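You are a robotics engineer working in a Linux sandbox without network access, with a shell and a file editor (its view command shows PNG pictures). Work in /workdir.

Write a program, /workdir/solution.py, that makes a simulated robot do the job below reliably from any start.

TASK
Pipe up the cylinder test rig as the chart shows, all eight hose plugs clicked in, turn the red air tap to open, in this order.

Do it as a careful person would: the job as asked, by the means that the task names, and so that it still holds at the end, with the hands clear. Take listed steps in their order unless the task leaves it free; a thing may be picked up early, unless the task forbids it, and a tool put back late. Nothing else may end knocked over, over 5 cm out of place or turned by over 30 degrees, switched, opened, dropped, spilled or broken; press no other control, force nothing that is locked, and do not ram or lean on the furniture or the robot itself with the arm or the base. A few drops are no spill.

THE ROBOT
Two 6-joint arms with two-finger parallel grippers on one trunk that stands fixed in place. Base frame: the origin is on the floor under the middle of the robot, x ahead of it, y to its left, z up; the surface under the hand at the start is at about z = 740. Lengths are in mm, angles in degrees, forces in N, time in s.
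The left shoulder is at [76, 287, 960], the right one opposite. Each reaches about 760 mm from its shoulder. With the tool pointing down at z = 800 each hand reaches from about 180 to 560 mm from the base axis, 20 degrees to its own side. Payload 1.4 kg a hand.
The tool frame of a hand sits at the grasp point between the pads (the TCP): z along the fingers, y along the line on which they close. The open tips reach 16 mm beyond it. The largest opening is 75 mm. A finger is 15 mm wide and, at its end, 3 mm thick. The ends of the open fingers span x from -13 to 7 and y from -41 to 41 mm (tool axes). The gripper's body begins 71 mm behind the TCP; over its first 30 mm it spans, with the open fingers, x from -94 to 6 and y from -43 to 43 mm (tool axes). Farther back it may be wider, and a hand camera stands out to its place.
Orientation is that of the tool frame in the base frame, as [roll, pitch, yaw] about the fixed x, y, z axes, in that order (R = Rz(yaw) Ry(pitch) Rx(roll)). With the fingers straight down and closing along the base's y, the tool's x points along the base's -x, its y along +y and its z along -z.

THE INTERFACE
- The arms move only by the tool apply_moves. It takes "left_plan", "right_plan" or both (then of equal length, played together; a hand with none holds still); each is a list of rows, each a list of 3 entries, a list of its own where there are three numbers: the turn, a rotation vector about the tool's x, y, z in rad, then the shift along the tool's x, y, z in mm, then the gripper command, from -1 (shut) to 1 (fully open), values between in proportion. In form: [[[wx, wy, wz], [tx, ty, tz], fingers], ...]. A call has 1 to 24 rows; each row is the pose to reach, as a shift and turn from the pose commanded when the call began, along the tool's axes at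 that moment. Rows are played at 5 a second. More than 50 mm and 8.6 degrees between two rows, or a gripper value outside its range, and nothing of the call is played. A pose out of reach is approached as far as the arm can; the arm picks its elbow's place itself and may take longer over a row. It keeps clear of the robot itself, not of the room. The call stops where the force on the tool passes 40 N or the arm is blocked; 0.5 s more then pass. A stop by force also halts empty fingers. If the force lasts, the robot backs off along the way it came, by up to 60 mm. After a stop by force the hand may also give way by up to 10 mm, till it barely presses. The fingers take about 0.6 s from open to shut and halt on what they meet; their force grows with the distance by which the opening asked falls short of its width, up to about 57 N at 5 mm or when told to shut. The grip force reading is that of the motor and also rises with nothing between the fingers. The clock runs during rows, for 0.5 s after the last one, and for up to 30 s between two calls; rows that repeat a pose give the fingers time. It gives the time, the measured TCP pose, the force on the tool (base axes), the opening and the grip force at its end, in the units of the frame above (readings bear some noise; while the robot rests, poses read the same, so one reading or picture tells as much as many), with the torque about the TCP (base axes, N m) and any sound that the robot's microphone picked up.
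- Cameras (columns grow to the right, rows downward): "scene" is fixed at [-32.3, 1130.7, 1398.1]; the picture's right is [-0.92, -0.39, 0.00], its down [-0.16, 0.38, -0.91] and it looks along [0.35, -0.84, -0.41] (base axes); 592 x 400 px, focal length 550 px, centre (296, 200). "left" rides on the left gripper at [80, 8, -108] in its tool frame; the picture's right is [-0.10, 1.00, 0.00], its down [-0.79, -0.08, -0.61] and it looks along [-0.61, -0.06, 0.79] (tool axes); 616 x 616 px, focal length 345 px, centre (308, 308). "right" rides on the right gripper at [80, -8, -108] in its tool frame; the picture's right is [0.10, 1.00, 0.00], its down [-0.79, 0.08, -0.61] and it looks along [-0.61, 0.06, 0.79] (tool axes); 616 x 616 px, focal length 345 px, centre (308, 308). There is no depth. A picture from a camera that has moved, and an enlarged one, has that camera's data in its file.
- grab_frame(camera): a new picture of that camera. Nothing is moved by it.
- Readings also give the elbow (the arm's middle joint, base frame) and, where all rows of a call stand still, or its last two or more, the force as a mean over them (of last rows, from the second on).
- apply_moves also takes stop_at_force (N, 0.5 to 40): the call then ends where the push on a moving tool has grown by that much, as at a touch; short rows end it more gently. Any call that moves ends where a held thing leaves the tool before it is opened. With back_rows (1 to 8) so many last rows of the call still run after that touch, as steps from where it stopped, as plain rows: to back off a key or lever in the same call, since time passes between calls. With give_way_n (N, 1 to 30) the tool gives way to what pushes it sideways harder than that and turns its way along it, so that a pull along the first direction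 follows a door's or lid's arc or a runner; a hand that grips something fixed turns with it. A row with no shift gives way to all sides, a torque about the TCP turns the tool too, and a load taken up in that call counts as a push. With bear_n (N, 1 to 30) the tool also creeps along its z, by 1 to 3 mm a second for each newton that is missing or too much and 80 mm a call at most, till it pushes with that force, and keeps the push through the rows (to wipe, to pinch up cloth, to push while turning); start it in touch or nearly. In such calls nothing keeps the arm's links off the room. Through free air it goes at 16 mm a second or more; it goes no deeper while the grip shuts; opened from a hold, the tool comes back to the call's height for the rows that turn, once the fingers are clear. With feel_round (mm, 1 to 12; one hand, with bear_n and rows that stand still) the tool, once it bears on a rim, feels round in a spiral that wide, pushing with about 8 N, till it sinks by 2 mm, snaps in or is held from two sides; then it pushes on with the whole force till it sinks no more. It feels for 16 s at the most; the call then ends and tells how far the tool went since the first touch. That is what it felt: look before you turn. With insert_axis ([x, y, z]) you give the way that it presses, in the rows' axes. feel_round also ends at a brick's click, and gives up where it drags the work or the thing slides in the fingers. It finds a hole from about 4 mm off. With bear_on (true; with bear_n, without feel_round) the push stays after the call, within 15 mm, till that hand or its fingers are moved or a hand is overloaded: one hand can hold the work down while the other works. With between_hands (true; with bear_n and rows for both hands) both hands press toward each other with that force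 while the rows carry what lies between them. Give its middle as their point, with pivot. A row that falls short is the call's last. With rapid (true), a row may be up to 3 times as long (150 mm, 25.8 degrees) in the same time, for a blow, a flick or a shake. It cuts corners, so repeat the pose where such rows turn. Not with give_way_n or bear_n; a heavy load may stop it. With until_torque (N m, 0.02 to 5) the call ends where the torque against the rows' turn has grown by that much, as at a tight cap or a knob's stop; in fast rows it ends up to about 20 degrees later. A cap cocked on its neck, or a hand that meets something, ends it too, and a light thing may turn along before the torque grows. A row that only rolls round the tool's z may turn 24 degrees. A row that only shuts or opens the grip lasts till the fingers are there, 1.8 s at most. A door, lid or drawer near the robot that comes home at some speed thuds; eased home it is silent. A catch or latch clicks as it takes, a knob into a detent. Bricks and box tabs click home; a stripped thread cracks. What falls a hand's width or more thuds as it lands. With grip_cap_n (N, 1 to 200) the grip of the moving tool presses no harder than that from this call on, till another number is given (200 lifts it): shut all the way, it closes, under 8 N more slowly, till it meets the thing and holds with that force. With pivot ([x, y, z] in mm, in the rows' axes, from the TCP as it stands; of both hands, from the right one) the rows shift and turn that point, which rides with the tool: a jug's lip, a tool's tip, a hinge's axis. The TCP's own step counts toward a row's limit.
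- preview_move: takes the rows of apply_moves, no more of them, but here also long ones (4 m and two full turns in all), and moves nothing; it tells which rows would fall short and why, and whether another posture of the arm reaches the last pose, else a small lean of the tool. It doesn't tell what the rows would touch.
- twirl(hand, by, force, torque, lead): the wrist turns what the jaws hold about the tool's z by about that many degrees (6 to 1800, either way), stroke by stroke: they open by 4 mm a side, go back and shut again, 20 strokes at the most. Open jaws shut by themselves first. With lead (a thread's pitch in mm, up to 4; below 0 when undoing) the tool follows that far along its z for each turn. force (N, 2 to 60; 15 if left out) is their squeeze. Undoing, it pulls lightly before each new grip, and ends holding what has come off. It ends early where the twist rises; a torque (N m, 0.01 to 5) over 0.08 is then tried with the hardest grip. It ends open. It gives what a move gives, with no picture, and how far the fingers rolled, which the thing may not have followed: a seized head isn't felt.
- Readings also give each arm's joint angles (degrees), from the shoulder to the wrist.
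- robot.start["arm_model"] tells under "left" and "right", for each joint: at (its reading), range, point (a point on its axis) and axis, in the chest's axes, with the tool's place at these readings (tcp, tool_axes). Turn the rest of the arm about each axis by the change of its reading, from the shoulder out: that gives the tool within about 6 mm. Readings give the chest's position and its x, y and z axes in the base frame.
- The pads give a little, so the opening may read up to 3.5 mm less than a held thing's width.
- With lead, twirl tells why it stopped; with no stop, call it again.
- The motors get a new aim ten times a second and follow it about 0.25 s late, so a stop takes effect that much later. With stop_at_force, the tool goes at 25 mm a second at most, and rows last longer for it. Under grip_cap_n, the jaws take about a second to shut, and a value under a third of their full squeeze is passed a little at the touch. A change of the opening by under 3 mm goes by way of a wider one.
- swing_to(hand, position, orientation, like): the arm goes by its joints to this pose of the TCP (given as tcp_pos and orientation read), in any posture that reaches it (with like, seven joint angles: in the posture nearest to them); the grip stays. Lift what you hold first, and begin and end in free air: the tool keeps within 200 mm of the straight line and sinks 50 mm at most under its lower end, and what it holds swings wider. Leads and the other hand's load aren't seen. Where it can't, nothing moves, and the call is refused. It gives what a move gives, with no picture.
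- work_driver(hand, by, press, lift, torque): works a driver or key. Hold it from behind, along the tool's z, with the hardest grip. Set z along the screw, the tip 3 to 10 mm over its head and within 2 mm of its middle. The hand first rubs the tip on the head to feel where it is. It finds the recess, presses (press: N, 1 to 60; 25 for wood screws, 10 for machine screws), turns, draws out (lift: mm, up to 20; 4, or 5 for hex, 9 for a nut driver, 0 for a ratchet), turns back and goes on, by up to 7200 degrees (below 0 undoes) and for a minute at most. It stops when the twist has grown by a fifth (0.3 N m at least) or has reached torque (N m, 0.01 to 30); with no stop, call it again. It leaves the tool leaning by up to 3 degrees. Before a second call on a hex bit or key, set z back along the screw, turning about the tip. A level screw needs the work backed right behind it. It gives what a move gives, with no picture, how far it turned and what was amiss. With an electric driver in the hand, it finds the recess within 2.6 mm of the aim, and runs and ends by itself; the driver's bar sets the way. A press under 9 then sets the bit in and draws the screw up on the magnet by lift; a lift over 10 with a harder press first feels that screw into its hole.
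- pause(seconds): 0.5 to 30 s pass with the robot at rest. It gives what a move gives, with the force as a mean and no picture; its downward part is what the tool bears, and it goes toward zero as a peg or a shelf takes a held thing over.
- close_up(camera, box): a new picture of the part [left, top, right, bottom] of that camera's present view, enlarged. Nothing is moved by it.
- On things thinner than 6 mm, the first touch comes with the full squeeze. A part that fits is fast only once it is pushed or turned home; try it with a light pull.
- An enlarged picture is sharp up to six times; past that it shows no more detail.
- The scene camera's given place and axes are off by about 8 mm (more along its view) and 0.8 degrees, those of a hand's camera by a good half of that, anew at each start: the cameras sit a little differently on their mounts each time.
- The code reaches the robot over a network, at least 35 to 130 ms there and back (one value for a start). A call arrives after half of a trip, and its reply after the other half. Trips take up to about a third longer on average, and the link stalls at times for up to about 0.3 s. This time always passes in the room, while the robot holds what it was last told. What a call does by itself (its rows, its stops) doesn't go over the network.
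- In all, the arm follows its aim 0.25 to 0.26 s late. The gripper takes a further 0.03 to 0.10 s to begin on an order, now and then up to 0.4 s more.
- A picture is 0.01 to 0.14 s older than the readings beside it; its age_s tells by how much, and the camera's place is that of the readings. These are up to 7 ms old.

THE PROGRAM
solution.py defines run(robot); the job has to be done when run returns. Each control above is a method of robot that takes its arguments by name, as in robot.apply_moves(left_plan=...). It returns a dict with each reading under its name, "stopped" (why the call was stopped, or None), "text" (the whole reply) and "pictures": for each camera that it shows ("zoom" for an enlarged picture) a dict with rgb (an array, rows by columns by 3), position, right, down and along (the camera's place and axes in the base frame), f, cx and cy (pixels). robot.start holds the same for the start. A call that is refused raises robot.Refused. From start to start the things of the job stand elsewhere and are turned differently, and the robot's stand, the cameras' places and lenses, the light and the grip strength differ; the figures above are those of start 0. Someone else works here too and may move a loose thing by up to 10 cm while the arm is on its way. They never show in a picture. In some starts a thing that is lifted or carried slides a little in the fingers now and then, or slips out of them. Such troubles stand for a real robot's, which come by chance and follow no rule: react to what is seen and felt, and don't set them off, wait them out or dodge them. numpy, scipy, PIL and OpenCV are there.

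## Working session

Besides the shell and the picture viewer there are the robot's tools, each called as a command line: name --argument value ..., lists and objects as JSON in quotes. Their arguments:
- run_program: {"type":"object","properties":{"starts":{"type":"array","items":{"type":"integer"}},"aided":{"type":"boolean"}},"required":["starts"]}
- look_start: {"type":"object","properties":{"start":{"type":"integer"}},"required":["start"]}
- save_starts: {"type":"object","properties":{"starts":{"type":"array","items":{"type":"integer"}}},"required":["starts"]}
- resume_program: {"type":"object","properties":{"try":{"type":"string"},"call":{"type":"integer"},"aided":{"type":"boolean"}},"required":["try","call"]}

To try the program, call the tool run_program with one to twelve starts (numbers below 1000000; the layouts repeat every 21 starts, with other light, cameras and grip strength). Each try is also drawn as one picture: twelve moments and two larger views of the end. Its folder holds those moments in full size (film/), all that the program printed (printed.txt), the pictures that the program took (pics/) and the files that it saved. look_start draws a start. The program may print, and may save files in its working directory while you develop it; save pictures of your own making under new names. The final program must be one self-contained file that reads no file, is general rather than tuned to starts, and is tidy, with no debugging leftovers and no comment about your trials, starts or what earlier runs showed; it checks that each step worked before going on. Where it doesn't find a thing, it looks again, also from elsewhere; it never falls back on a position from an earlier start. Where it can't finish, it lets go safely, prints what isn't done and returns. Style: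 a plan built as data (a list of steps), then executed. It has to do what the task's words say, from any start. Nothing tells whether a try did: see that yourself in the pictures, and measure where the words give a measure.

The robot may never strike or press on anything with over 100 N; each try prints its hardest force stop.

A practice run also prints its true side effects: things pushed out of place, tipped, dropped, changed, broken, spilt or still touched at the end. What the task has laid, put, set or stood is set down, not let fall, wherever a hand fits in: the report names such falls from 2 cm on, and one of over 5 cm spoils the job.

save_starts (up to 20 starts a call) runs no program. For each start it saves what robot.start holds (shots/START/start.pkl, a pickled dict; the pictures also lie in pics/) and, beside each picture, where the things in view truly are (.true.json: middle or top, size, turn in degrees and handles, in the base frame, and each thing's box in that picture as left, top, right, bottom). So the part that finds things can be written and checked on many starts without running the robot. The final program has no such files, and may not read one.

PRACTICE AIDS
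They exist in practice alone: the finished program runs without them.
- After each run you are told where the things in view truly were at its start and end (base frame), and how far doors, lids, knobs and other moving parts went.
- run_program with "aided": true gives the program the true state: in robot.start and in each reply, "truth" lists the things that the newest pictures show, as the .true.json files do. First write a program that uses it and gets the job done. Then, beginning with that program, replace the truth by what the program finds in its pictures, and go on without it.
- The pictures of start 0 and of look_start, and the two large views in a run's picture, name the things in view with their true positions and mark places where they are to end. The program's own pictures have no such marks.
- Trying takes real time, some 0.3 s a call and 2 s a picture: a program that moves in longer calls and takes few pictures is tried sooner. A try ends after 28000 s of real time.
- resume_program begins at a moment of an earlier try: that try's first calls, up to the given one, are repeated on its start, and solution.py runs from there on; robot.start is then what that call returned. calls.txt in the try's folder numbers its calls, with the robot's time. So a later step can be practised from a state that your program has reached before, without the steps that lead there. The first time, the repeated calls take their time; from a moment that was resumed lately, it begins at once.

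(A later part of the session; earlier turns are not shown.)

run_program --starts '[110,255,220,122,123,124,125,132,133,135,137,139]'

```text
start 110: the program ran to its end; ended at 698 s after 505 calls; force stops 0; side effects: none; picture: runs/052_start110/film.png
truly, at the start (base frame, mm): yellow air hose middle [451.0, 242.0, 744.0]; yellow hose plug middle [357.0, 260.0, 748.0], turned 96.0 degrees; yellow hose plug middle [362.0, 206.0, 748.0], turned 95.0 degrees; blue air hose middle [457.0, 115.0, 744.0]; blue hose plug middle [365.0, 139.0, 748.0], turned 92.0 degrees; blue hose plug middle [367.0, 85.0, 748.0], turned 92.0 degrees; yellow air hose middle [500.0, -334.0, 744.0]; yellow hose plug middle [424.0, -275.0, 748.0], turned 69.0 degrees; yellow hose plug middle [405.0, -325.0, 748.0], turned 68.0 degrees; blue air hose middle [521.0, -436.0, 744.0]; blue hose plug middle [431.0, -405.0, 748.0], turned 87.0 degrees; blue hose plug middle [428.0, -459.0, 748.0], turned 87.0 degrees; red air tap middle [566.0, -205.0, 796.0], turned to 0.0 degrees (shut 0.0, open -90.0); blue t-shirt middle [318.0, 503.0, 766.0], its own corners (two of the hem, then the upper outer ends) [[429.0, 450.0, 742.0], [307.0, 427.0, 742.0], [411.0, 573.0, 751.0], [405.0, 375.0, 741.0]], the middle of its top edge [217.0, 469.0, 743.0], 17% lying open
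truly, at the end (base frame, mm): yellow air hose middle [533.0, -16.0, 895.0]; yellow hose plug middle [569.0, 21.0, 806.0], turned 54.0 degrees; yellow hose plug middle [494.0, -65.0, 806.0], turned 120.0 degrees; blue air hose middle [544.0, -9.0, 891.0]; blue hose plug middle [494.0, 25.0, 806.0], turned 27.0 degrees; blue hose plug middle [569.0, -30.0, 806.0], turned 94.0 degrees; yellow air hose middle [494.0, -92.0, 892.0]; yellow hose plug middle [419.0, -115.0, 806.0], turned 147.0 degrees; yellow hose plug middle [569.0, -80.0, 806.0], turned 160.0 degrees; blue air hose middle [493.0, -159.0, 890.0]; blue hose plug middle [420.0, -205.0, 806.0], turned 160.0 degrees; blue hose plug middle [569.0, -130.0, 806.0], turned -154.0 degrees; red air tap middle [569.0, -202.0, 796.0], turned to -90.0 degrees (shut 0.0, open -90.0); blue t-shirt middle [318.0, 503.0, 766.0], its own corners (two of the hem, then the upper outer ends) [[429.0, 450.0, 742.0], [307.0, 427.0, 742.0], [411.0, 573.0, 751.0], [405.0, 375.0, 741.0]], the middle of its top edge [217.0, 469.0, 743.0], 17% lying open; valve bonnet middle [381.0, -572.0, 767.0], turned 90.0 degrees; valve bonnet middle [444.0, -569.0, 767.0], turned 85.0 degrees
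truly, parts that move: red air tap turns from 0 (shut) to -90 (open) degrees: 0 at the start, -90 to 0 on the way, -90 at the end
The rig is piped up and the tap is open.

start 255: the program ran to its end; ended at 588 s after 425 calls; force stops 0; side effects: none; picture: runs/052_start255/film.png
truly, at the start (base frame, mm): yellow air hose middle [502.0, 327.0, 744.0]; yellow hose plug middle [428.0, 390.0, 748.0], turned 65.0 degrees; yellow hose plug middle [409.0, 340.0, 748.0], turned 65.0 degrees; blue air hose middle [540.0, 259.0, 747.0]; blue hose plug middle [454.0, 296.0, 749.0], turned 84.0 degrees; blue hose plug middle [444.0, 244.0, 748.0], turned 83.0 degrees; yellow air hose middle [497.0, -135.0, 744.0]; yellow hose plug middle [401.0, -135.0, 748.0], turned 106.0 degrees; yellow hose plug middle [416.0, -187.0, 748.0], turned 106.0 degrees; blue air hose middle [475.0, -297.0, 744.0]; blue hose plug middle [390.0, -256.0, 748.0], turned 80.0 degrees; blue hose plug middle [381.0, -309.0, 748.0], turned 80.0 degrees; red air tap middle [566.0, -55.0, 796.0], turned to 0.0 degrees (shut 0.0, open -90.0); valve bonnet middle [381.0, -422.0, 767.0], turned 90.0 degrees; valve bonnet middle [444.0, -420.0, 767.0], turned 85.0 degrees; valve bonnet middle [504.0, -422.0, 767.0], turned 91.0 degrees
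truly, at the end (base frame, mm): yellow air hose middle [539.0, 125.0, 895.0]; yellow hose plug middle [569.0, 170.0, 806.0], turned 27.0 degrees; yellow hose plug middle [494.0, 85.0, 806.0], turned 132.0 degrees; blue air hose middle [538.0, 148.0, 894.0]; blue hose plug middle [494.0, 175.0, 806.0], turned 28.0 degrees; blue hose plug middle [569.0, 120.0, 806.0], turned 96.0 degrees; yellow air hose middle [495.0, 58.0, 892.0]; yellow hose plug middle [569.0, 70.0, 806.0], turned 157.0 degrees; blue air hose middle [493.0, -10.0, 890.0]; blue hose plug middle [419.0, -55.0, 806.0], turned 160.0 degrees; blue hose plug middle [569.0, 20.0, 806.0], turned -161.0 degrees; red air tap middle [569.0, -52.0, 796.0], turned to -90.0 degrees (shut 0.0, open -90.0); valve bonnet middle [381.0, -422.0, 767.0], turned 90.0 degrees; valve body middle [380.0, -487.0, 764.0], turned -83.0 degrees; valve bonnet middle [444.0, -420.0, 767.0], turned 85.0 degrees; valve body middle [441.0, -489.0, 764.0], turned -92.0 degrees
truly, parts that move: red air tap turns from 0 (shut) to -90 (open) degrees: 0 at the start, -90 to 0 on the way, -90 at the end
The rig is piped up and the tap is open.

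start 220: the program ran to its end; ended at 581 s after 414 calls; force stops 0; side effects: none; picture: runs/052_start220/film.png
truly, at the start (base frame, mm): yellow air hose middle [523.0, 259.0, 744.0]; yellow hose plug middle [429.0, 278.0, 748.0], turned 95.0 degrees; yellow hose plug middle [434.0, 224.0, 748.0], turned 95.0 degrees; blue air hose middle [430.0, 164.0, 744.0]; blue hose plug middle [341.0, 197.0, 748.0], turned 86.0 degrees; blue hose plug middle [337.0, 144.0, 748.0], turned 86.0 degrees; yellow air hose middle [385.0, -246.0, 744.0]; yellow hose plug middle [291.0, -228.0, 748.0], turned 96.0 degrees; yellow hose plug middle [297.0, -281.0, 748.0], turned 95.0 degrees; blue air hose middle [515.0, -419.0, 744.0]; blue hose plug middle [452.0, -348.0, 748.0], turned 56.0 degrees; blue hose plug middle [422.0, -393.0, 748.0], turned 56.0 degrees; red air tap middle [516.0, -155.0, 796.0], turned to 0.0 degrees (shut 0.0, open -90.0); blue t-shirt middle [268.0, 553.0, 766.0], its own corners (two of the hem, then the upper outer ends) [[379.0, 500.0, 742.0], [258.0, 477.0, 742.0], [361.0, 623.0, 751.0], [355.0, 425.0, 741.0]], the middle of its top edge [167.0, 519.0, 743.0], 17% lying open; folded green t-shirt middle [578.0, 541.0, 769.0], turned -89.0 degrees; piping chart middle [681.0, -35.0, 873.0], turned -87.0 degrees
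truly, at the end (base frame, mm): yellow air hose middle [483.0, 34.0, 895.0]; yellow hose plug middle [519.0, 70.0, 806.0], turned 30.0 degrees; yellow hose plug middle [444.0, -15.0, 806.0], turned 122.0 degrees; blue air hose middle [495.0, 40.0, 891.0]; blue hose plug middle [445.0, 74.0, 806.0], turned 26.0 degrees; blue hose plug middle [519.0, 20.0, 806.0], turned 93.0 degrees; yellow air hose middle [446.0, -42.0, 892.0]; yellow hose plug middle [370.0, -65.0, 807.0], turned 146.0 degrees; yellow hose plug middle [519.0, -30.0, 806.0], turned 160.0 degrees; blue air hose middle [443.0, -111.0, 890.0]; blue hose plug middle [369.0, -155.0, 806.0], turned 160.0 degrees; blue hose plug middle [519.0, -80.0, 806.0], turned 177.0 degrees; red air tap middle [519.0, -152.0, 796.0], turned to -90.0 degrees (shut 0.0, open -90.0); valve bonnet middle [331.0, -522.0, 767.0], turned 90.0 degrees; valve bonnet middle [394.0, -520.0, 767.0], turned 85.0 degrees; blue t-shirt middle [268.0, 553.0, 766.0], its own corners (two of the hem, then the upper outer ends) [[379.0, 500.0, 742.0], [258.0, 477.0, 742.0], [361.0, 623.0, 751.0], [355.0, 425.0, 741.0]], the middle of its top edge [167.0, 519.0, 743.0], 17% lying open
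truly, parts that move: red air tap turns from 0 (shut) to -90 (open) degrees: 0 at the start, -90 to 0 on the way, -90 at the end
The rig is piped up and the tap is open.

start 122: the program ran to its end; ended at 926 s after 593 calls; force stops 0; side effects: none; picture: runs/052_start122/film.png
truly, at the start (base frame, mm): yellow air hose middle [505.0, 412.0, 744.0]; yellow hose plug middle [418.0, 450.0, 748.0], turned 84.0 degrees; yellow hose plug middle [410.0, 396.0, 748.0], turned 83.0 degrees; blue air hose middle [582.0, 397.0, 747.0]; blue hose plug middle [490.0, 414.0, 749.0], turned 95.0 degrees; blue hose plug middle [493.0, 369.0, 748.0], turned 91.0 degrees; yellow air hose middle [410.0, -107.0, 750.0]; yellow hose plug middle [355.0, -40.0, 749.0], turned -152.0 degrees; yellow hose plug middle [337.0, -55.0, 748.0], turned -114.0 degrees; blue air hose middle [422.0, -140.0, 747.0]; blue hose plug middle [338.0, -200.0, 748.0], turned 143.0 degrees; blue hose plug middle [433.0, -245.0, 748.0], turned 169.0 degrees; red air tap middle [566.0, -5.0, 796.0], turned to 0.0 degrees (shut 0.0, open -90.0); valve bonnet middle [381.0, -372.0, 767.0], turned 90.0 degrees; valve bonnet middle [444.0, -370.0, 767.0], turned 85.0 degrees; valve bonnet middle [504.0, -372.0, 767.0], turned 91.0 degrees
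truly, at the end (base frame, mm): yellow air hose middle [539.0, 174.0, 895.0]; yellow hose plug middle [569.0, 220.0, 806.0], turned 27.0 degrees; yellow hose plug middle [494.0, 135.0, 806.0], turned 132.0 degrees; blue air hose middle [538.0, 198.0, 894.0]; blue hose plug middle [494.0, 225.0, 806.0], turned 26.0 degrees; blue hose plug middle [569.0, 170.0, 806.0], turned 96.0 degrees; yellow air hose middle [491.0, 102.0, 892.0]; yellow hose plug middle [569.0, 120.0, 806.0], turned -26.0 degrees; blue air hose middle [494.0, 31.0, 891.0]; blue hose plug middle [569.0, 70.0, 806.0], turned -2.0 degrees; blue hose plug middle [420.0, -4.0, 807.0], turned -19.0 degrees; red air tap middle [569.0, -2.0, 796.0], turned to -90.0 degrees (shut 0.0, open -90.0); valve bonnet middle [381.0, -372.0, 767.0], turned 90.0 degrees; valve body middle [380.0, -437.0, 764.0], turned -83.0 degrees; valve bonnet middle [444.0, -370.0, 767.0], turned 85.0 degrees; valve body middle [441.0, -439.0, 764.0], turned -92.0 degrees
truly, parts that move: red air tap turns from 0 (shut) to -90 (open) degrees: 0 at the start, -90 to 0 on the way, -90 at the end
The rig is piped up and the tap is open.

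start 123: the program ran to its end; ended at 724 s after 520 calls; force stops 0; side effects: none; picture: runs/052_start123/film.png
truly, at the start (base frame, mm): yellow air hose middle [551.0, 288.0, 744.0]; yellow hose plug middle [462.0, 324.0, 748.0], turned 84.0 degrees; yellow hose plug middle [457.0, 270.0, 748.0], turned 84.0 degrees; blue air hose middle [415.0, 193.0, 744.0]; blue hose plug middle [338.0, 190.0, 748.0], turned 90.0 degrees; blue hose plug middle [338.0, 136.0, 748.0], turned 91.0 degrees; yellow air hose middle [430.0, -171.0, 755.0]; yellow hose plug middle [340.0, -142.0, 748.0], turned 100.0 degrees; yellow hose plug middle [349.0, -195.0, 748.0], turned 99.0 degrees; blue air hose middle [511.0, -249.0, 744.0]; blue hose plug middle [428.0, -202.0, 748.0], turned 76.0 degrees; blue hose plug middle [415.0, -255.0, 748.0], turned 76.0 degrees; red air tap middle [566.0, -105.0, 796.0], turned to 0.0 degrees (shut 0.0, open -90.0); valve bonnet middle [381.0, -472.0, 767.0], turned 90.0 degrees; valve bonnet middle [444.0, -469.0, 767.0], turned 85.0 degrees
truly, at the end (base frame, mm): yellow air hose middle [538.0, 75.0, 895.0]; yellow hose plug middle [569.0, 120.0, 806.0], turned 27.0 degrees; yellow hose plug middle [494.0, 35.0, 806.0], turned 132.0 degrees; blue air hose middle [570.0, 119.0, 849.0]; blue hose plug middle [496.0, 125.0, 807.0], turned 26.0 degrees; blue hose plug middle [569.0, 70.0, 806.0], turned 54.0 degrees; yellow air hose middle [500.0, -10.0, 887.0]; yellow hose plug middle [419.0, -15.0, 806.0], turned 147.0 degrees; yellow hose plug middle [568.0, 20.0, 806.0], turned 159.0 degrees; blue air hose middle [494.0, -61.0, 890.0]; blue hose plug middle [419.0, -105.0, 806.0], turned 160.0 degrees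; blue hose plug middle [569.0, -30.0, 806.0], turned -176.0 degrees; red air tap middle [569.0, -102.0, 796.0], turned to -90.0 degrees (shut 0.0, open -90.0); valve bonnet middle [381.0, -472.0, 767.0], turned 90.0 degrees; valve bonnet middle [444.0, -469.0, 767.0], turned 85.0 degrees; valve body middle [380.0, -537.0, 764.0], turned -83.0 degrees
truly, parts that move: red air tap turns from 0 (shut) to -90 (open) degrees: 0 at the start, -90 to 0 on the way, -90 at the end
blue hose into 2: the free blue plug had to be moved first
The rig is piped up and the tap is open.

start 124: the program ran to its end; ended at 760 s after 523 calls; force stops 0; side effects: none; picture: runs/052_start124/film.png
truly, at the start (base frame, mm): yellow air hose middle [494.0, 320.0, 744.0]; yellow hose plug middle [401.0, 342.0, 748.0], turned 93.0 degrees; yellow hose plug middle [403.0, 289.0, 748.0], turned 93.0 degrees; blue air hose middle [470.0, 204.0, 744.0]; blue hose plug middle [385.0, 246.0, 748.0], turned 80.0 degrees; blue hose plug middle [376.0, 193.0, 748.0], turned 80.0 degrees; yellow air hose middle [523.0, -172.0, 744.0]; yellow hose plug middle [424.0, -185.0, 748.0], turned 126.0 degrees; yellow hose plug middle [456.0, -228.0, 748.0], turned 126.0 degrees; blue air hose middle [454.0, -288.0, 744.0]; blue hose plug middle [364.0, -318.0, 748.0], turned 125.0 degrees; blue hose plug middle [395.0, -362.0, 748.0], turned 125.0 degrees; red air tap middle [516.0, -105.0, 796.0], turned to 0.0 degrees (shut 0.0, open -90.0); blue t-shirt middle [268.0, 603.0, 766.0], its own corners (two of the hem, then the upper outer ends) [[379.0, 550.0, 742.0], [258.0, 527.0, 742.0], [361.0, 673.0, 751.0], [355.0, 475.0, 741.0]], the middle of its top edge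 [167.0, 569.0, 743.0], 17% lying open
truly, at the end (base frame, mm): yellow air hose middle [490.0, 74.0, 895.0]; yellow hose plug middle [519.0, 120.0, 806.0], turned 27.0 degrees; yellow hose plug middle [444.0, 35.0, 806.0], turned 131.0 degrees; blue air hose middle [489.0, 99.0, 894.0]; blue hose plug middle [444.0, 125.0, 806.0], turned 27.0 degrees; blue hose plug middle [519.0, 70.0, 806.0], turned 98.0 degrees; yellow air hose middle [454.0, 2.0, 891.0]; yellow hose plug middle [369.0, -15.0, 806.0], turned 149.0 degrees; yellow hose plug middle [519.0, 20.0, 806.0], turned 160.0 degrees; blue air hose middle [444.0, -61.0, 890.0]; blue hose plug middle [369.0, -105.0, 806.0], turned 161.0 degrees; blue hose plug middle [519.0, -30.0, 806.0], turned -177.0 degrees; red air tap middle [519.0, -102.0, 796.0], turned to -90.0 degrees (shut 0.0, open -90.0); valve bonnet middle [331.0, -472.0, 767.0], turned 90.0 degrees; valve bonnet middle [394.0, -470.0, 767.0], turned 85.0 degrees; valve body middle [330.0, -537.0, 764.0], turned -83.0 degrees
truly, parts that move: red air tap turns from 0 (shut) to -90 (open) degrees: 0 at the start, -90 to 0 on the way, -90 at the end
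The rig is piped up and the tap is open.

start 125: the program ran to its end; ended at 850 s after 625 calls; force stops 0; side effects: none; picture: runs/052_start125/film.png
truly, at the start (base frame, mm): yellow air hose middle [546.0, 352.0, 744.0]; yellow hose plug middle [465.0, 404.0, 748.0], turned 74.0 degrees; yellow hose plug middle [451.0, 352.0, 748.0], turned 74.0 degrees; blue air hose middle [437.0, 276.0, 744.0]; blue hose plug middle [345.0, 298.0, 748.0], turned 93.0 degrees; blue hose plug middle [347.0, 244.0, 748.0], turned 93.0 degrees; yellow air hose middle [446.0, -184.0, 744.0]; yellow hose plug middle [376.0, -129.0, 748.0], turned 58.0 degrees; yellow hose plug middle [348.0, -174.0, 748.0], turned 58.0 degrees; blue air hose middle [587.0, -212.0, 744.0]; blue hose plug middle [492.0, -224.0, 748.0], turned 114.0 degrees; blue hose plug middle [514.0, -273.0, 748.0], turned 113.0 degrees; red air tap middle [566.0, -55.0, 796.0], turned to 0.0 degrees (shut 0.0, open -90.0); valve bonnet middle [381.0, -422.0, 767.0], turned 90.0 degrees; valve bonnet middle [444.0, -419.0, 767.0], turned 85.0 degrees
truly, at the end (base frame, mm): yellow air hose middle [539.0, 125.0, 895.0]; yellow hose plug middle [569.0, 170.0, 806.0], turned 25.0 degrees; yellow hose plug middle [494.0, 85.0, 806.0], turned 131.0 degrees; blue air hose middle [540.0, 148.0, 895.0]; blue hose plug middle [495.0, 175.0, 807.0], turned 28.0 degrees; blue hose plug middle [569.0, 120.0, 806.0], turned 92.0 degrees; yellow air hose middle [440.0, 34.0, 878.0]; yellow hose plug middle [419.0, 35.0, 806.0], turned 147.0 degrees; yellow hose plug middle [446.0, 38.0, 772.0], turned 150.0 degrees; blue air hose middle [465.0, -294.0, 744.0]; blue hose plug middle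 [375.0, -238.0, 748.0], turned 76.0 degrees; blue hose plug middle [376.0, -350.0, 748.0], turned 103.0 degrees; red air tap middle [566.0, -55.0, 796.0], turned to 0.0 degrees (shut 0.0, open -90.0); valve bonnet middle [381.0, -422.0, 767.0], turned 90.0 degrees; valve body middle [380.0, -487.0, 764.0], turned -83.0 degrees; valve bonnet middle [444.0, -419.0, 767.0], turned 85.0 degrees
truly, parts that move: red air tap turns from 0 (shut) to -90 (open) degrees: 0 at the start, 0 to 0 on the way, 0 at the end
yellow hose into 3: the fingers don't get round the yellow plug
yellow hose into 3: the free yellow plug isn't to be seen
yellow hose into 3: the fingers don't get round the yellow plug
yellow hose into 3: the fingers don't get round the yellow plug
yellow hose into 3: the free yellow plug can't be gripped
yellow hose into 3: the free yellow plug isn't to be seen
yellow hose into 3: the fingers don't get round the yellow plug
yellow hose into 3: the fingers don't get round the yellow plug
yellow hose into 3: the free yellow plug can't be gripped
yellow hose into 3: the free yellow plug isn't to be seen
yellow hose into 3: the free yellow plug can't be gripped
yellow hose into 3: the free yellow plug isn't to be seen
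Not done: yellow hose into 3; blue hose into C; blue hose into 4; check the plugs; open the air tap; take the hand clear

start 132: the program ran to its end; ended at 674 s after 478 calls; force stops 0; side effects: none; picture: runs/052_start132/film.png
truly, at the start (base frame, mm): yellow air hose middle [441.0, 338.0, 744.0]; yellow hose plug middle [363.0, 392.0, 748.0], turned 73.0 degrees; yellow hose plug middle [345.0, 341.0, 748.0], turned 71.0 degrees; blue air hose middle [530.0, 331.0, 746.0]; blue hose plug middle [435.0, 326.0, 749.0], turned 108.0 degrees; blue hose plug middle [453.0, 274.0, 748.0], turned 110.0 degrees; yellow air hose middle [434.0, -129.0, 744.0]; yellow hose plug middle [337.0, -133.0, 748.0], turned 110.0 degrees; yellow hose plug middle [356.0, -183.0, 748.0], turned 110.0 degrees; blue air hose middle [565.0, -208.0, 744.0]; blue hose plug middle [470.0, -216.0, 748.0], turned 111.0 degrees; blue hose plug middle [490.0, -267.0, 748.0], turned 111.0 degrees; red air tap middle [566.0, -55.0, 796.0], turned to 0.0 degrees (shut 0.0, open -90.0); valve bonnet middle [381.0, -422.0, 767.0], turned 90.0 degrees; valve bonnet middle [444.0, -420.0, 767.0], turned 85.0 degrees; valve bonnet middle [504.0, -422.0, 767.0], turned 91.0 degrees
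truly, at the end (base frame, mm): yellow air hose middle [539.0, 124.0, 895.0]; yellow hose plug middle [569.0, 170.0, 806.0], turned 28.0 degrees; yellow hose plug middle [494.0, 85.0, 806.0], turned 131.0 degrees; blue air hose middle [539.0, 148.0, 894.0]; blue hose plug middle [494.0, 175.0, 806.0], turned 26.0 degrees; blue hose plug middle [569.0, 120.0, 806.0], turned 99.0 degrees; yellow air hose middle [496.0, 56.0, 892.0]; yellow hose plug middle [419.0, 35.0, 806.0], turned 148.0 degrees; yellow hose plug middle [569.0, 70.0, 806.0], turned 157.0 degrees; blue air hose middle [494.0, -11.0, 890.0]; blue hose plug middle [419.0, -55.0, 806.0], turned 161.0 degrees; blue hose plug middle [569.0, 20.0, 806.0], turned -178.0 degrees; red air tap middle [569.0, -52.0, 796.0], turned to -90.0 degrees (shut 0.0, open -90.0); valve bonnet middle [381.0, -422.0, 767.0], turned 90.0 degrees; valve body middle [380.0, -487.0, 764.0], turned -83.0 degrees; valve bonnet middle [444.0, -420.0, 767.0], turned 85.0 degrees
truly, parts that move: red air tap turns from 0 (shut) to -90 (open) degrees: 0 at the start, -90 to 0 on the way, -90 at the end
The rig is piped up and the tap is open.

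start 133: the program ran to its end; ended at 725 s after 499 calls; force stops 0; side effects: none; picture: runs/052_start133/film.png
truly, at the start (base frame, mm): yellow air hose middle [461.0, 260.0, 745.0]; yellow hose plug middle [370.0, 290.0, 748.0], turned 89.0 degrees; yellow hose plug middle [369.0, 234.0, 748.0], turned 89.0 degrees; blue air hose middle [346.0, 225.0, 744.0]; blue hose plug middle [251.0, 226.0, 748.0], turned 106.0 degrees; blue hose plug middle [265.0, 174.0, 748.0], turned 106.0 degrees; yellow air hose middle [389.0, -242.0, 744.0]; yellow hose plug middle [298.0, -215.0, 748.0], turned 90.0 degrees; yellow hose plug middle [298.0, -269.0, 748.0], turned 90.0 degrees; blue air hose middle [423.0, -395.0, 744.0]; blue hose plug middle [329.0, -384.0, 748.0], turned 100.0 degrees; blue hose plug middle [338.0, -437.0, 748.0], turned 100.0 degrees; red air tap middle [466.0, -155.0, 796.0], turned to 0.0 degrees (shut 0.0, open -90.0); blue t-shirt middle [218.0, 553.0, 766.0], its own corners (two of the hem, then the upper outer ends) [[329.0, 500.0, 742.0], [207.0, 477.0, 742.0], [311.0, 623.0, 751.0], [305.0, 425.0, 741.0]], the middle of its top edge [117.0, 519.0, 743.0], 17% lying open; folded green t-shirt middle [527.0, 541.0, 769.0], turned -89.0 degrees; valve bonnet middle [281.0, -522.0, 767.0], turned 90.0 degrees
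truly, at the end (base frame, mm): yellow air hose middle [439.0, 25.0, 895.0]; yellow hose plug middle [469.0, 70.0, 806.0], turned 44.0 degrees; yellow hose plug middle [394.0, -15.0, 806.0], turned 127.0 degrees; blue air hose middle [438.0, 48.0, 894.0]; blue hose plug middle [394.0, 75.0, 806.0], turned 26.0 degrees; blue hose plug middle [469.0, 20.0, 806.0], turned 92.0 degrees; yellow air hose middle [395.0, -42.0, 892.0]; yellow hose plug middle [319.0, -65.0, 806.0], turned 147.0 degrees; yellow hose plug middle [469.0, -30.0, 806.0], turned 160.0 degrees; blue air hose middle [395.0, -111.0, 890.0]; blue hose plug middle [320.0, -155.0, 806.0], turned 160.0 degrees; blue hose plug middle [469.0, -80.0, 806.0], turned 177.0 degrees; red air tap middle [469.0, -152.0, 796.0], turned to -90.0 degrees (shut 0.0, open -90.0); valve bonnet middle [281.0, -522.0, 767.0], turned 90.0 degrees; valve bonnet middle [344.0, -519.0, 767.0], turned 85.0 degrees; blue t-shirt middle [218.0, 553.0, 766.0], its own corners (two of the hem, then the upper outer ends) [[329.0, 500.0, 742.0], [207.0, 477.0, 742.0], [311.0, 623.0, 751.0], [305.0, 425.0, 741.0]], the middle of its top edge [117.0, 519.0, 743.0], 17% lying open
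truly, parts that move: red air tap turns from 0 (shut) to -90 (open) degrees: 0 at the start, -90 to 0 on the way, -90 at the end
yellow hose into B: stopped in row 5 (left hand): the held thing left the tool; the commanded pose is now the measured one
The rig is piped up and the tap is open.

start 135: the program ran to its end; ended at 624 s after 445 calls; force stops 0; side effects: none; picture: runs/052_start135/film.png
truly, at the start (base frame, mm): yellow air hose middle [478.0, 391.0, 744.0]; yellow hose plug middle [385.0, 411.0, 748.0], turned 94.0 degrees; yellow hose plug middle [389.0, 357.0, 748.0], turned 94.0 degrees; blue air hose middle [344.0, 246.0, 744.0]; blue hose plug middle [265.0, 292.0, 748.0], turned 70.0 degrees; blue hose plug middle [247.0, 242.0, 748.0], turned 70.0 degrees; yellow air hose middle [349.0, -121.0, 744.0]; yellow hose plug middle [250.0, -119.0, 748.0], turned 116.0 degrees; yellow hose plug middle [273.0, -167.0, 748.0], turned 116.0 degrees; blue air hose middle [379.0, -280.0, 744.0]; blue hose plug middle [293.0, -239.0, 748.0], turned 81.0 degrees; blue hose plug middle [284.0, -292.0, 748.0], turned 81.0 degrees; red air tap middle [466.0, -55.0, 796.0], turned to 0.0 degrees (shut 0.0, open -90.0); piping chart middle [641.0, 90.0, 873.0], turned -91.0 degrees; valve bonnet middle [281.0, -422.0, 767.0], turned 90.0 degrees; valve bonnet middle [344.0, -420.0, 767.0], turned 85.0 degrees
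truly, at the end (base frame, mm): yellow air hose middle [432.0, 134.0, 895.0]; yellow hose plug middle [469.0, 170.0, 806.0], turned 26.0 degrees; yellow hose plug middle [394.0, 85.0, 806.0], turned 131.0 degrees; blue air hose middle [452.0, 149.0, 884.0]; blue hose plug middle [394.0, 175.0, 806.0], turned 26.0 degrees; blue hose plug middle [469.0, 120.0, 806.0], turned 95.0 degrees; yellow air hose middle [404.0, 47.0, 890.0]; yellow hose plug middle [319.0, 35.0, 807.0], turned 149.0 degrees; blue air hose middle [393.0, -10.0, 890.0]; blue hose plug middle [319.0, -55.0, 806.0], turned 161.0 degrees; blue hose plug middle [469.0, 20.0, 806.0], turned -160.0 degrees; red air tap middle [469.0, -52.0, 796.0], turned to -90.0 degrees (shut 0.0, open -90.0); valve bonnet middle [281.0, -422.0, 767.0], turned 90.0 degrees; valve bonnet middle [344.0, -420.0, 767.0], turned 85.0 degrees; valve body middle [280.0, -487.0, 764.0], turned -83.0 degrees; valve bonnet middle [404.0, -422.0, 767.0], turned 91.0 degrees
truly, parts that move: red air tap turns from 0 (shut) to -90 (open) degrees: 0 at the start, -90 to 0 on the way, -90 at the end
The rig is piped up and the tap is open.

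start 137: the program ran to its end; ended at 607 s after 431 calls; force stops 0; side effects: none; picture: runs/052_start137/film.png
truly, at the start (base frame, mm): yellow air hose middle [503.0, 202.0, 744.0]; yellow hose plug middle [410.0, 223.0, 748.0], turned 94.0 degrees; yellow hose plug middle [413.0, 170.0, 748.0], turned 93.0 degrees; blue air hose middle [391.0, 152.0, 750.0]; blue hose plug middle [324.0, 213.0, 748.0], turned 58.0 degrees; blue hose plug middle [295.0, 168.0, 748.0], turned 58.0 degrees; yellow air hose middle [501.0, -278.0, 744.0]; yellow hose plug middle [410.0, -247.0, 748.0], turned 88.0 degrees; yellow hose plug middle [408.0, -301.0, 748.0], turned 87.0 degrees; blue air hose middle [518.0, -409.0, 744.0]; blue hose plug middle [426.0, -387.0, 748.0], turned 93.0 degrees; blue hose plug middle [428.0, -441.0, 748.0], turned 93.0 degrees; red air tap middle [516.0, -155.0, 796.0], turned to 0.0 degrees (shut 0.0, open -90.0); blue t-shirt middle [268.0, 553.0, 766.0], its own corners (two of the hem, then the upper outer ends) [[379.0, 500.0, 742.0], [257.0, 477.0, 742.0], [361.0, 623.0, 751.0], [355.0, 425.0, 741.0]], the middle of its top edge [167.0, 519.0, 743.0], 17% lying open; valve bonnet middle [331.0, -522.0, 767.0], turned 90.0 degrees; folded green t-shirt middle [577.0, 541.0, 769.0], turned -89.0 degrees
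truly, at the end (base frame, mm): yellow air hose middle [488.0, 26.0, 895.0]; yellow hose plug middle [519.0, 70.0, 806.0], turned 43.0 degrees; yellow hose plug middle [444.0, -15.0, 806.0], turned 127.0 degrees; blue air hose middle [512.0, 54.0, 868.0]; blue hose plug middle [445.0, 75.0, 807.0], turned 26.0 degrees; blue hose plug middle [519.0, 20.0, 806.0], turned 79.0 degrees; yellow air hose middle [445.0, -42.0, 892.0]; yellow hose plug middle [369.0, -65.0, 806.0], turned 148.0 degrees; yellow hose plug middle [519.0, -30.0, 806.0], turned 161.0 degrees; blue air hose middle [444.0, -111.0, 890.0]; blue hose plug middle [370.0, -155.0, 806.0], turned 160.0 degrees; blue hose plug middle [519.0, -80.0, 806.0], turned -179.0 degrees; red air tap middle [519.0, -152.0, 796.0], turned to -90.0 degrees (shut 0.0, open -90.0); valve bonnet middle [331.0, -522.0, 767.0], turned 90.0 degrees; valve bonnet middle [394.0, -519.0, 767.0], turned 85.0 degrees; valve body middle [330.0, -587.0, 764.0], turned -83.0 degrees
truly, parts that move: red air tap turns from 0 (shut) to -90 (open) degrees: 0 at the start, -90 to 0 on the way, -90 at the end
The rig is piped up and the tap is open.

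start 139: the program ran to its end; ended at 586 s after 426 calls; force stops 0; side effects: none; picture: runs/052_start139/film.png
truly, at the start (base frame, mm): yellow air hose middle [427.0, 269.0, 744.0]; yellow hose plug middle [333.0, 284.0, 748.0], turned 97.0 degrees; yellow hose plug middle [340.0, 231.0, 748.0], turned 97.0 degrees; blue air hose middle [503.0, 150.0, 744.0]; blue hose plug middle [419.0, 193.0, 748.0], turned 77.0 degrees; blue hose plug middle [407.0, 141.0, 748.0], turned 77.0 degrees; yellow air hose middle [434.0, -285.0, 744.0]; yellow hose plug middle [353.0, -234.0, 748.0], turned 74.0 degrees; yellow hose plug middle [338.0, -286.0, 748.0], turned 74.0 degrees; blue air hose middle [501.0, -393.0, 744.0]; blue hose plug middle [416.0, -351.0, 748.0], turned 80.0 degrees; blue hose plug middle [407.0, -404.0, 748.0], turned 80.0 degrees; red air tap middle [516.0, -155.0, 796.0], turned to 0.0 degrees (shut 0.0, open -90.0)
truly, at the end (base frame, mm): yellow air hose middle [480.0, 36.0, 895.0]; yellow hose plug middle [519.0, 70.0, 806.0], turned 24.0 degrees; yellow hose plug middle [444.0, -15.0, 806.0], turned 127.0 degrees; blue air hose middle [493.0, 42.0, 892.0]; blue hose plug middle [444.0, 75.0, 806.0], turned 26.0 degrees; blue hose plug middle [519.0, 20.0, 806.0], turned 96.0 degrees; yellow air hose middle [445.0, -43.0, 892.0]; yellow hose plug middle [369.0, -65.0, 806.0], turned 148.0 degrees; yellow hose plug middle [519.0, -30.0, 806.0], turned 159.0 degrees; blue air hose middle [444.0, -112.0, 890.0]; blue hose plug middle [369.0, -155.0, 806.0], turned 160.0 degrees; blue hose plug middle [519.0, -80.0, 806.0], turned -179.0 degrees; red air tap middle [519.0, -152.0, 796.0], turned to -90.0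 degrees (shut 0.0, open -90.0); valve bonnet middle [331.0, -522.0, 767.0], turned 90.0 degrees; valve bonnet middle [394.0, -520.0, 767.0], turned 85.0 degrees; blue t-shirt middle [268.0, 553.0, 766.0], its own corners (two of the hem, then the upper outer ends) [[379.0, 500.0, 742.0], [258.0, 477.0, 742.0], [361.0, 623.0, 751.0], [355.0, 425.0, 741.0]], the middle of its top edge [167.0, 519.0, 743.0], 17% lying open
truly, parts that move: red air tap turns from 0 (shut) to -90 (open) degrees: 0 at the start, -90 to 0 on the way, -90 at the end
The rig is piped up and the tap is open.
```

```bash
cd /workdir; ls runs/052_start125/pics | grep png | tr '\n' ' '; echo; wc -l runs/052_start125/calls.txt; cat pic.py mm.py; sed -n '/^class Rig/,/def edges/p' src/b_view.py
```

```text
000_left.png 000_right.png 000_scene.png 003_left.png 007_left.png 011_left.png 015_left.png 018_left.png 022_left.png 025_left.png 029_left.png 033_left.png 038_left.png 039_zoom.png 050_left.png 051_zoom.png 056_left.png 057_zoom.png 062_left.png 063_zoom.png 082_left.png 083_zoom.png 087_left.png 088_zoom.png 092_left.png 093_zoom.png 106_left.png 107_zoom.png 127_left.png 131_left.png 136_left.png 137_zoom.png 158_left.png 163_left.png 168_left.png 169_zoom.png 179_left.png 180_zoom.png 183_left.png 184_zoom.png 189_left.png 190_zoom.png 207_left.png 208_zoom.png 212_left.png 213_zoom.png 228_left.png 229_zoom.png 253_right.png 256_right.png 260_right.png 265_right.png 269_right.png 272_right.png 276_right.png 279_right.png 280_zoom.png 283_right.png 284_zoom.png 289_right.png 290_zoom.png 310_right.png 314_right.png 318_right.png 319_zoom.png 328_right.png 329_zoom.png 333_right.png 334_zoom.png 338_right.png 339_zoom.png 356_right.png 357_zoom.png 358_zoom.png 361_right.png 362_zoom.png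 377_right.png 378_zoom.png 381_right.png 382_zoom.png 383_zoom.png 387_right.png 388_zoom.png 389_zoom.png 390_zoom.png 391_zoom.png 394_right.png 395_zoom.png 396_zoom.png 397_zoom.png 398_zoom.png 401_right.png 402_zoom.png 403_zoom.png 404_zoom.png 405_zoom.png 409_right.png 410_zoom.png 411_zoom.png 415_right.png 416_zoom.png 430_right.png 431_zoom.png 435_right.png 436_zoom.png 437_zoom.png 440_right.png 441_zoom.png 456_right.png 457_zoom.png 458_zoom.png 461_right.png 462_zoom.png 463_zoom.png 464_zoom.png 467_right.png 468_zoom.png 472_right.png 473_zoom.png 476_right.png 477_zoom.png 478_zoom.png 479_zoom.png 481_zoom.png 484_right.png 485_zoom.png 486_zoom.png 487_zoom.png 488_zoom.png 491_right.png 492_zoom.png 493_zoom.png 494_zoom.png 495_zoom.png 498_right.png 499_zoom.png 500_zoom.png 501_zoom.png 502_zoom.png 506_right.png 509_right.png 513_right.png 516_right.png 522_right.png 523_zoom.png 524_zoom.png 527_right.png 528_zoom.png 529_zoom.png 532_right.png 533_zoom.png 547_right.png 548_zoom.png 551_right.png 552_zoom.png 553_zoom.png 554_zoom.png 557_right.png 558_zoom.png 559_zoom.png 572_right.png 573_zoom.png 574_zoom.png 577_right.png 578_zoom.png 579_zoom.png 582_right.png 583_zoom.png 587_right.png 588_zoom.png 591_right.png 592_zoom.png 594_zoom.png 597_right.png 598_zoom.png 599_zoom.png 600_zoom.png 601_zoom.png 604_right.png 605_zoom.png 606_zoom.png 607_zoom.png 608_zoom.png 611_right.png 612_zoom.png 613_zoom.png 614_zoom.png 615_zoom.png 619_right.png 620_zoom.png 621_zoom.png 624_right.png 625_zoom.png 626_zoom.png 629_right.png 630_zoom.png 635_right.png 636_zoom.png 639_right.png 640_zoom.png 641_zoom.png 642_zoom.png 645_right.png 646_zoom.png 647_zoom.png 648_zoom.png 649_zoom.png 652_right.png 653_zoom.png 654_zoom.png 655_zoom.png 656_zoom.png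 659_right.png 660_zoom.png 661_zoom.png 662_zoom.png 663_zoom.png 667_right.png 670_right.png 674_right.png 677_right.png 
625 runs/052_start125/calls.txt
import sys,glob,json,re
# usage: pic.py run call... -> picture files of those call numbers (nearest earlier look; 'fN' nearest earlier full frame)
d=sorted(glob.glob('/workdir/runs/'+sys.argv[1]+'*'))[-1]
calls=[l.split() for l in open(d+'/calls.txt') if l[0].isdigit()]
looks=[int(c[0]) for c in calls if c[3] in('grab_frame','close_up')]
full=[int(c[0]) for c in calls if c[3]=='grab_frame']
files=[f for f in sorted(glob.glob(d+'/pics/*.png'),key=lambda f:int(f.split('/')[-1].split('_')[0])) if not f.split('/')[-1].startswith('000')]
m=dict(zip(looks[::-1],files[::-1]))
print(*[m[max(n for n in (full if a[0]=='f' else looks) if n<=int(a.lstrip('f')))] for a in sys.argv[2:]])
import sys,cv2,numpy as np
# usage: mm.py out cols scale files...
out,cols,sc=sys.argv[1],int(sys.argv[2]),float(sys.argv[3]); ims=[]
for f in sys.argv[4:]:
    i=cv2.imread(f); i=cv2.resize(i,None,fx=sc,fy=sc,interpolation=cv2.INTER_AREA); cv2.putText(i,f.split('/')[-1][:-4],(3,14),0,0.5,(0,0,255),1); ims.append(i)
h=max(i.shape[0] for i in ims); w=max(i.shape[1] for i in ims)
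M=np.zeros((h*((len(ims)+cols-1)//cols),w*cols,3),np.uint8)
for k,i in enumerate(ims): M[k//cols*h:k//cols*h+i.shape[0],k%cols*w:k%cols*w+i.shape[1]]=i
cv2.imwrite(out,M)
class Rig:
    """The rig's white labels and dark socket holes, and the blocks that may hide them."""

    def __init__(self):
        self.bits = []
        for name, (x, y) in SOCKETS.items():
            self.hole(socket(name))
            if name.isdigit():
                self.label((-20.5, y, 769.5), UP, 18.4, 20.3)
                self.label((0, y + 18, 784), EX, 18.4, 16.3)
            else:
                self.label((x - 29, y, PLATE_Z), EX, 18.4, 20.3)
        self.label((-53, 0, PLATE_Z), EX, 12.4, 34.4)
        self.label((-31, 41, PLATE_Z), EX, 12.4, 34.4)
        self.X, self.along, self.outward, self.facing = map(np.array, zip(*self.bits))
        self.blocks = np.array(
            [[-20, 50, 740, 20, 255, 783.5], [-17, -17, 740, 17, 17, 782],
             [-90, 140, 740, -60, 230, 782], [-81, 70, 759, -69, 140, 773],
             [-165, 0, 740, -135, 90, 782], [-156, 90, 759, -144, 160, 773]]
            + [[x - 17, y - 13, 740, x + 17, y + 13, 784] for x, y in SOCKETS.values()]
            + [[x - 9, y - 9, 770, x + 9, y + 9, 794] for x, y in SOCKETS.values()], float)

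    def hole(self, middle):
        for angle in np.arange(12) * np.pi / 6:
            out = np.array([np.cos(angle), np.sin(angle), 0])
            self.bits.append((middle + 3.4 * out, np.cross(UP, out), -out, UP))

    def label(self, middle, up, height, width):
        for out, size, along, length in ((up, height, EY, width), (EY, width, up, height)):
            for side in (-1, 1):
                for part in (-0.3, -0.1, 0.1, 0.3):
                    X = middle + side * out * size / 2 + along * length * part
                    self.bits.append((X, along, side * out, np.cross(up, EY)))

    def hides(self, eye, X):
        way = (eye - X)[:, None] + 1e-6
        a, b = (self.blocks[:, :3] - X[:, None]) / way, (self.blocks[:, 3:] - X[:, None]) / way
        enter, leave = np.minimum(a, b).max(2), np.maximum(a, b).min(2)
        return ((enter < leave) & (leave > 0.004) & (enter < 1)).any(1)

    def edges(self, view):
```

View /workdir/runs/052_start125/film.png

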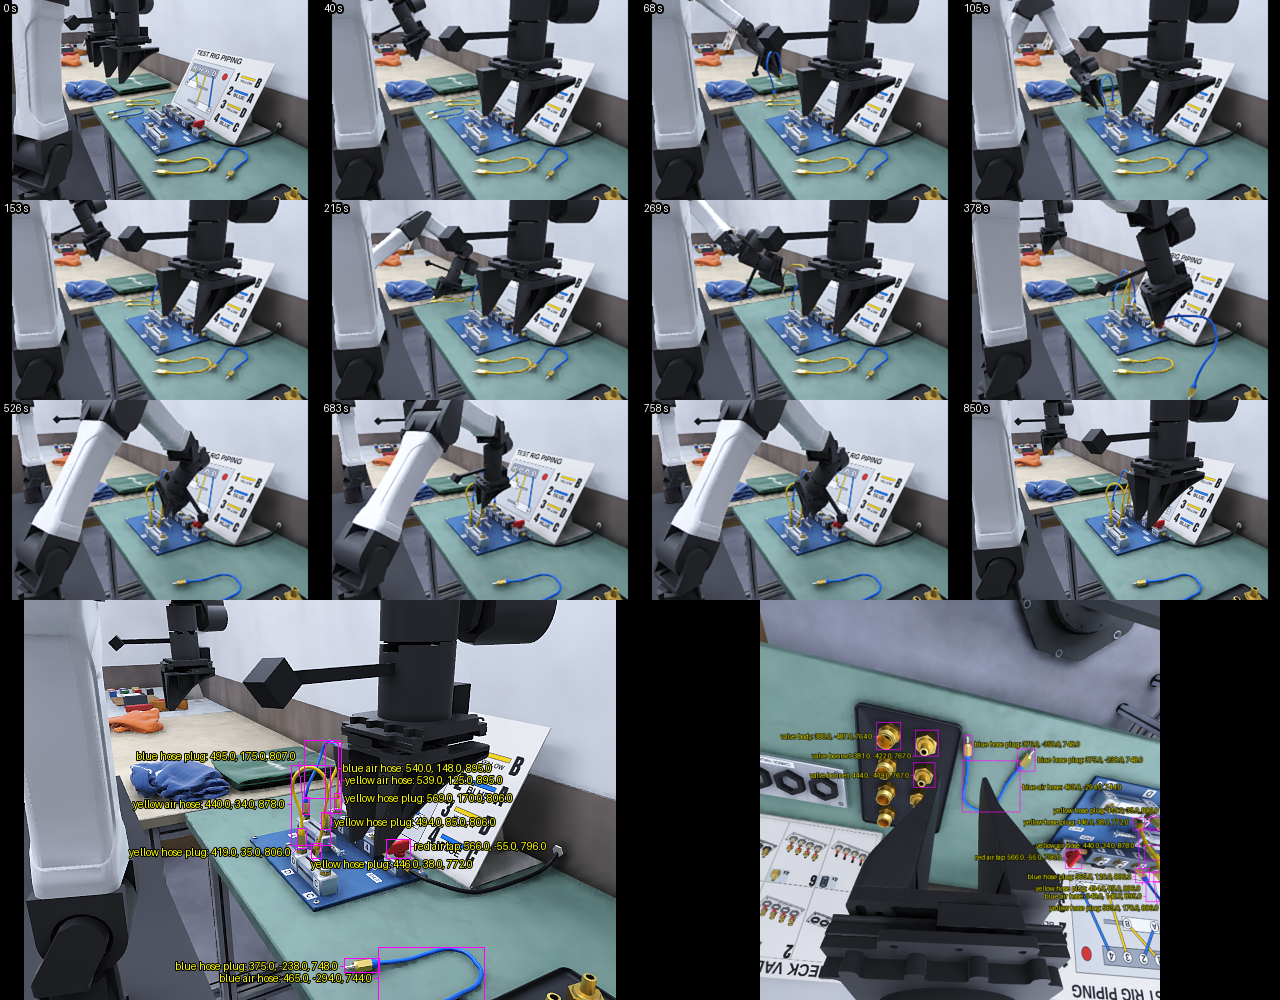

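```bash
cd /workdir; P=runs/052_start125/pics; python3 mm.py view/a.png 4 0.62 $P/339_zoom.png $P/356_right.png $P/357_zoom.png $P/361_right.png $P/362_zoom.png $P/377_right.png $P/378_zoom.png $P/382_zoom.png $P/410_zoom.png $P/415_right.png $P/416_zoom.png $P/440_right.png; sed -n '330,356p' runs/052_start125/calls.txt | tr '\n' ';'
```

```text
330 478.8 s apply_moves;331 479.7 s apply_moves;332 481.1 s apply_moves;333 487.3 s apply_moves;334 488.3 s pause;335 488.4 s grab_frame;336 488.7 s close_up;337 493.5 s apply_moves;338 494.6 s pause;339 494.6 s grab_frame;340 494.9 s close_up;341 495.1 s close_up;342 499.2 s apply_moves;343 500.3 s pause;344 500.3 s grab_frame;345 500.6 s close_up;346 500.8 s close_up;347 500.9 s close_up;348 501.1 s close_up;349 505.6 s apply_moves;350 506.7 s pause;351 506.8 s grab_frame;352 507.1 s close_up;353 507.3 s close_up;354 507.5 s close_up;355 507.8 s close_up;356 512.8 s apply_moves;
```

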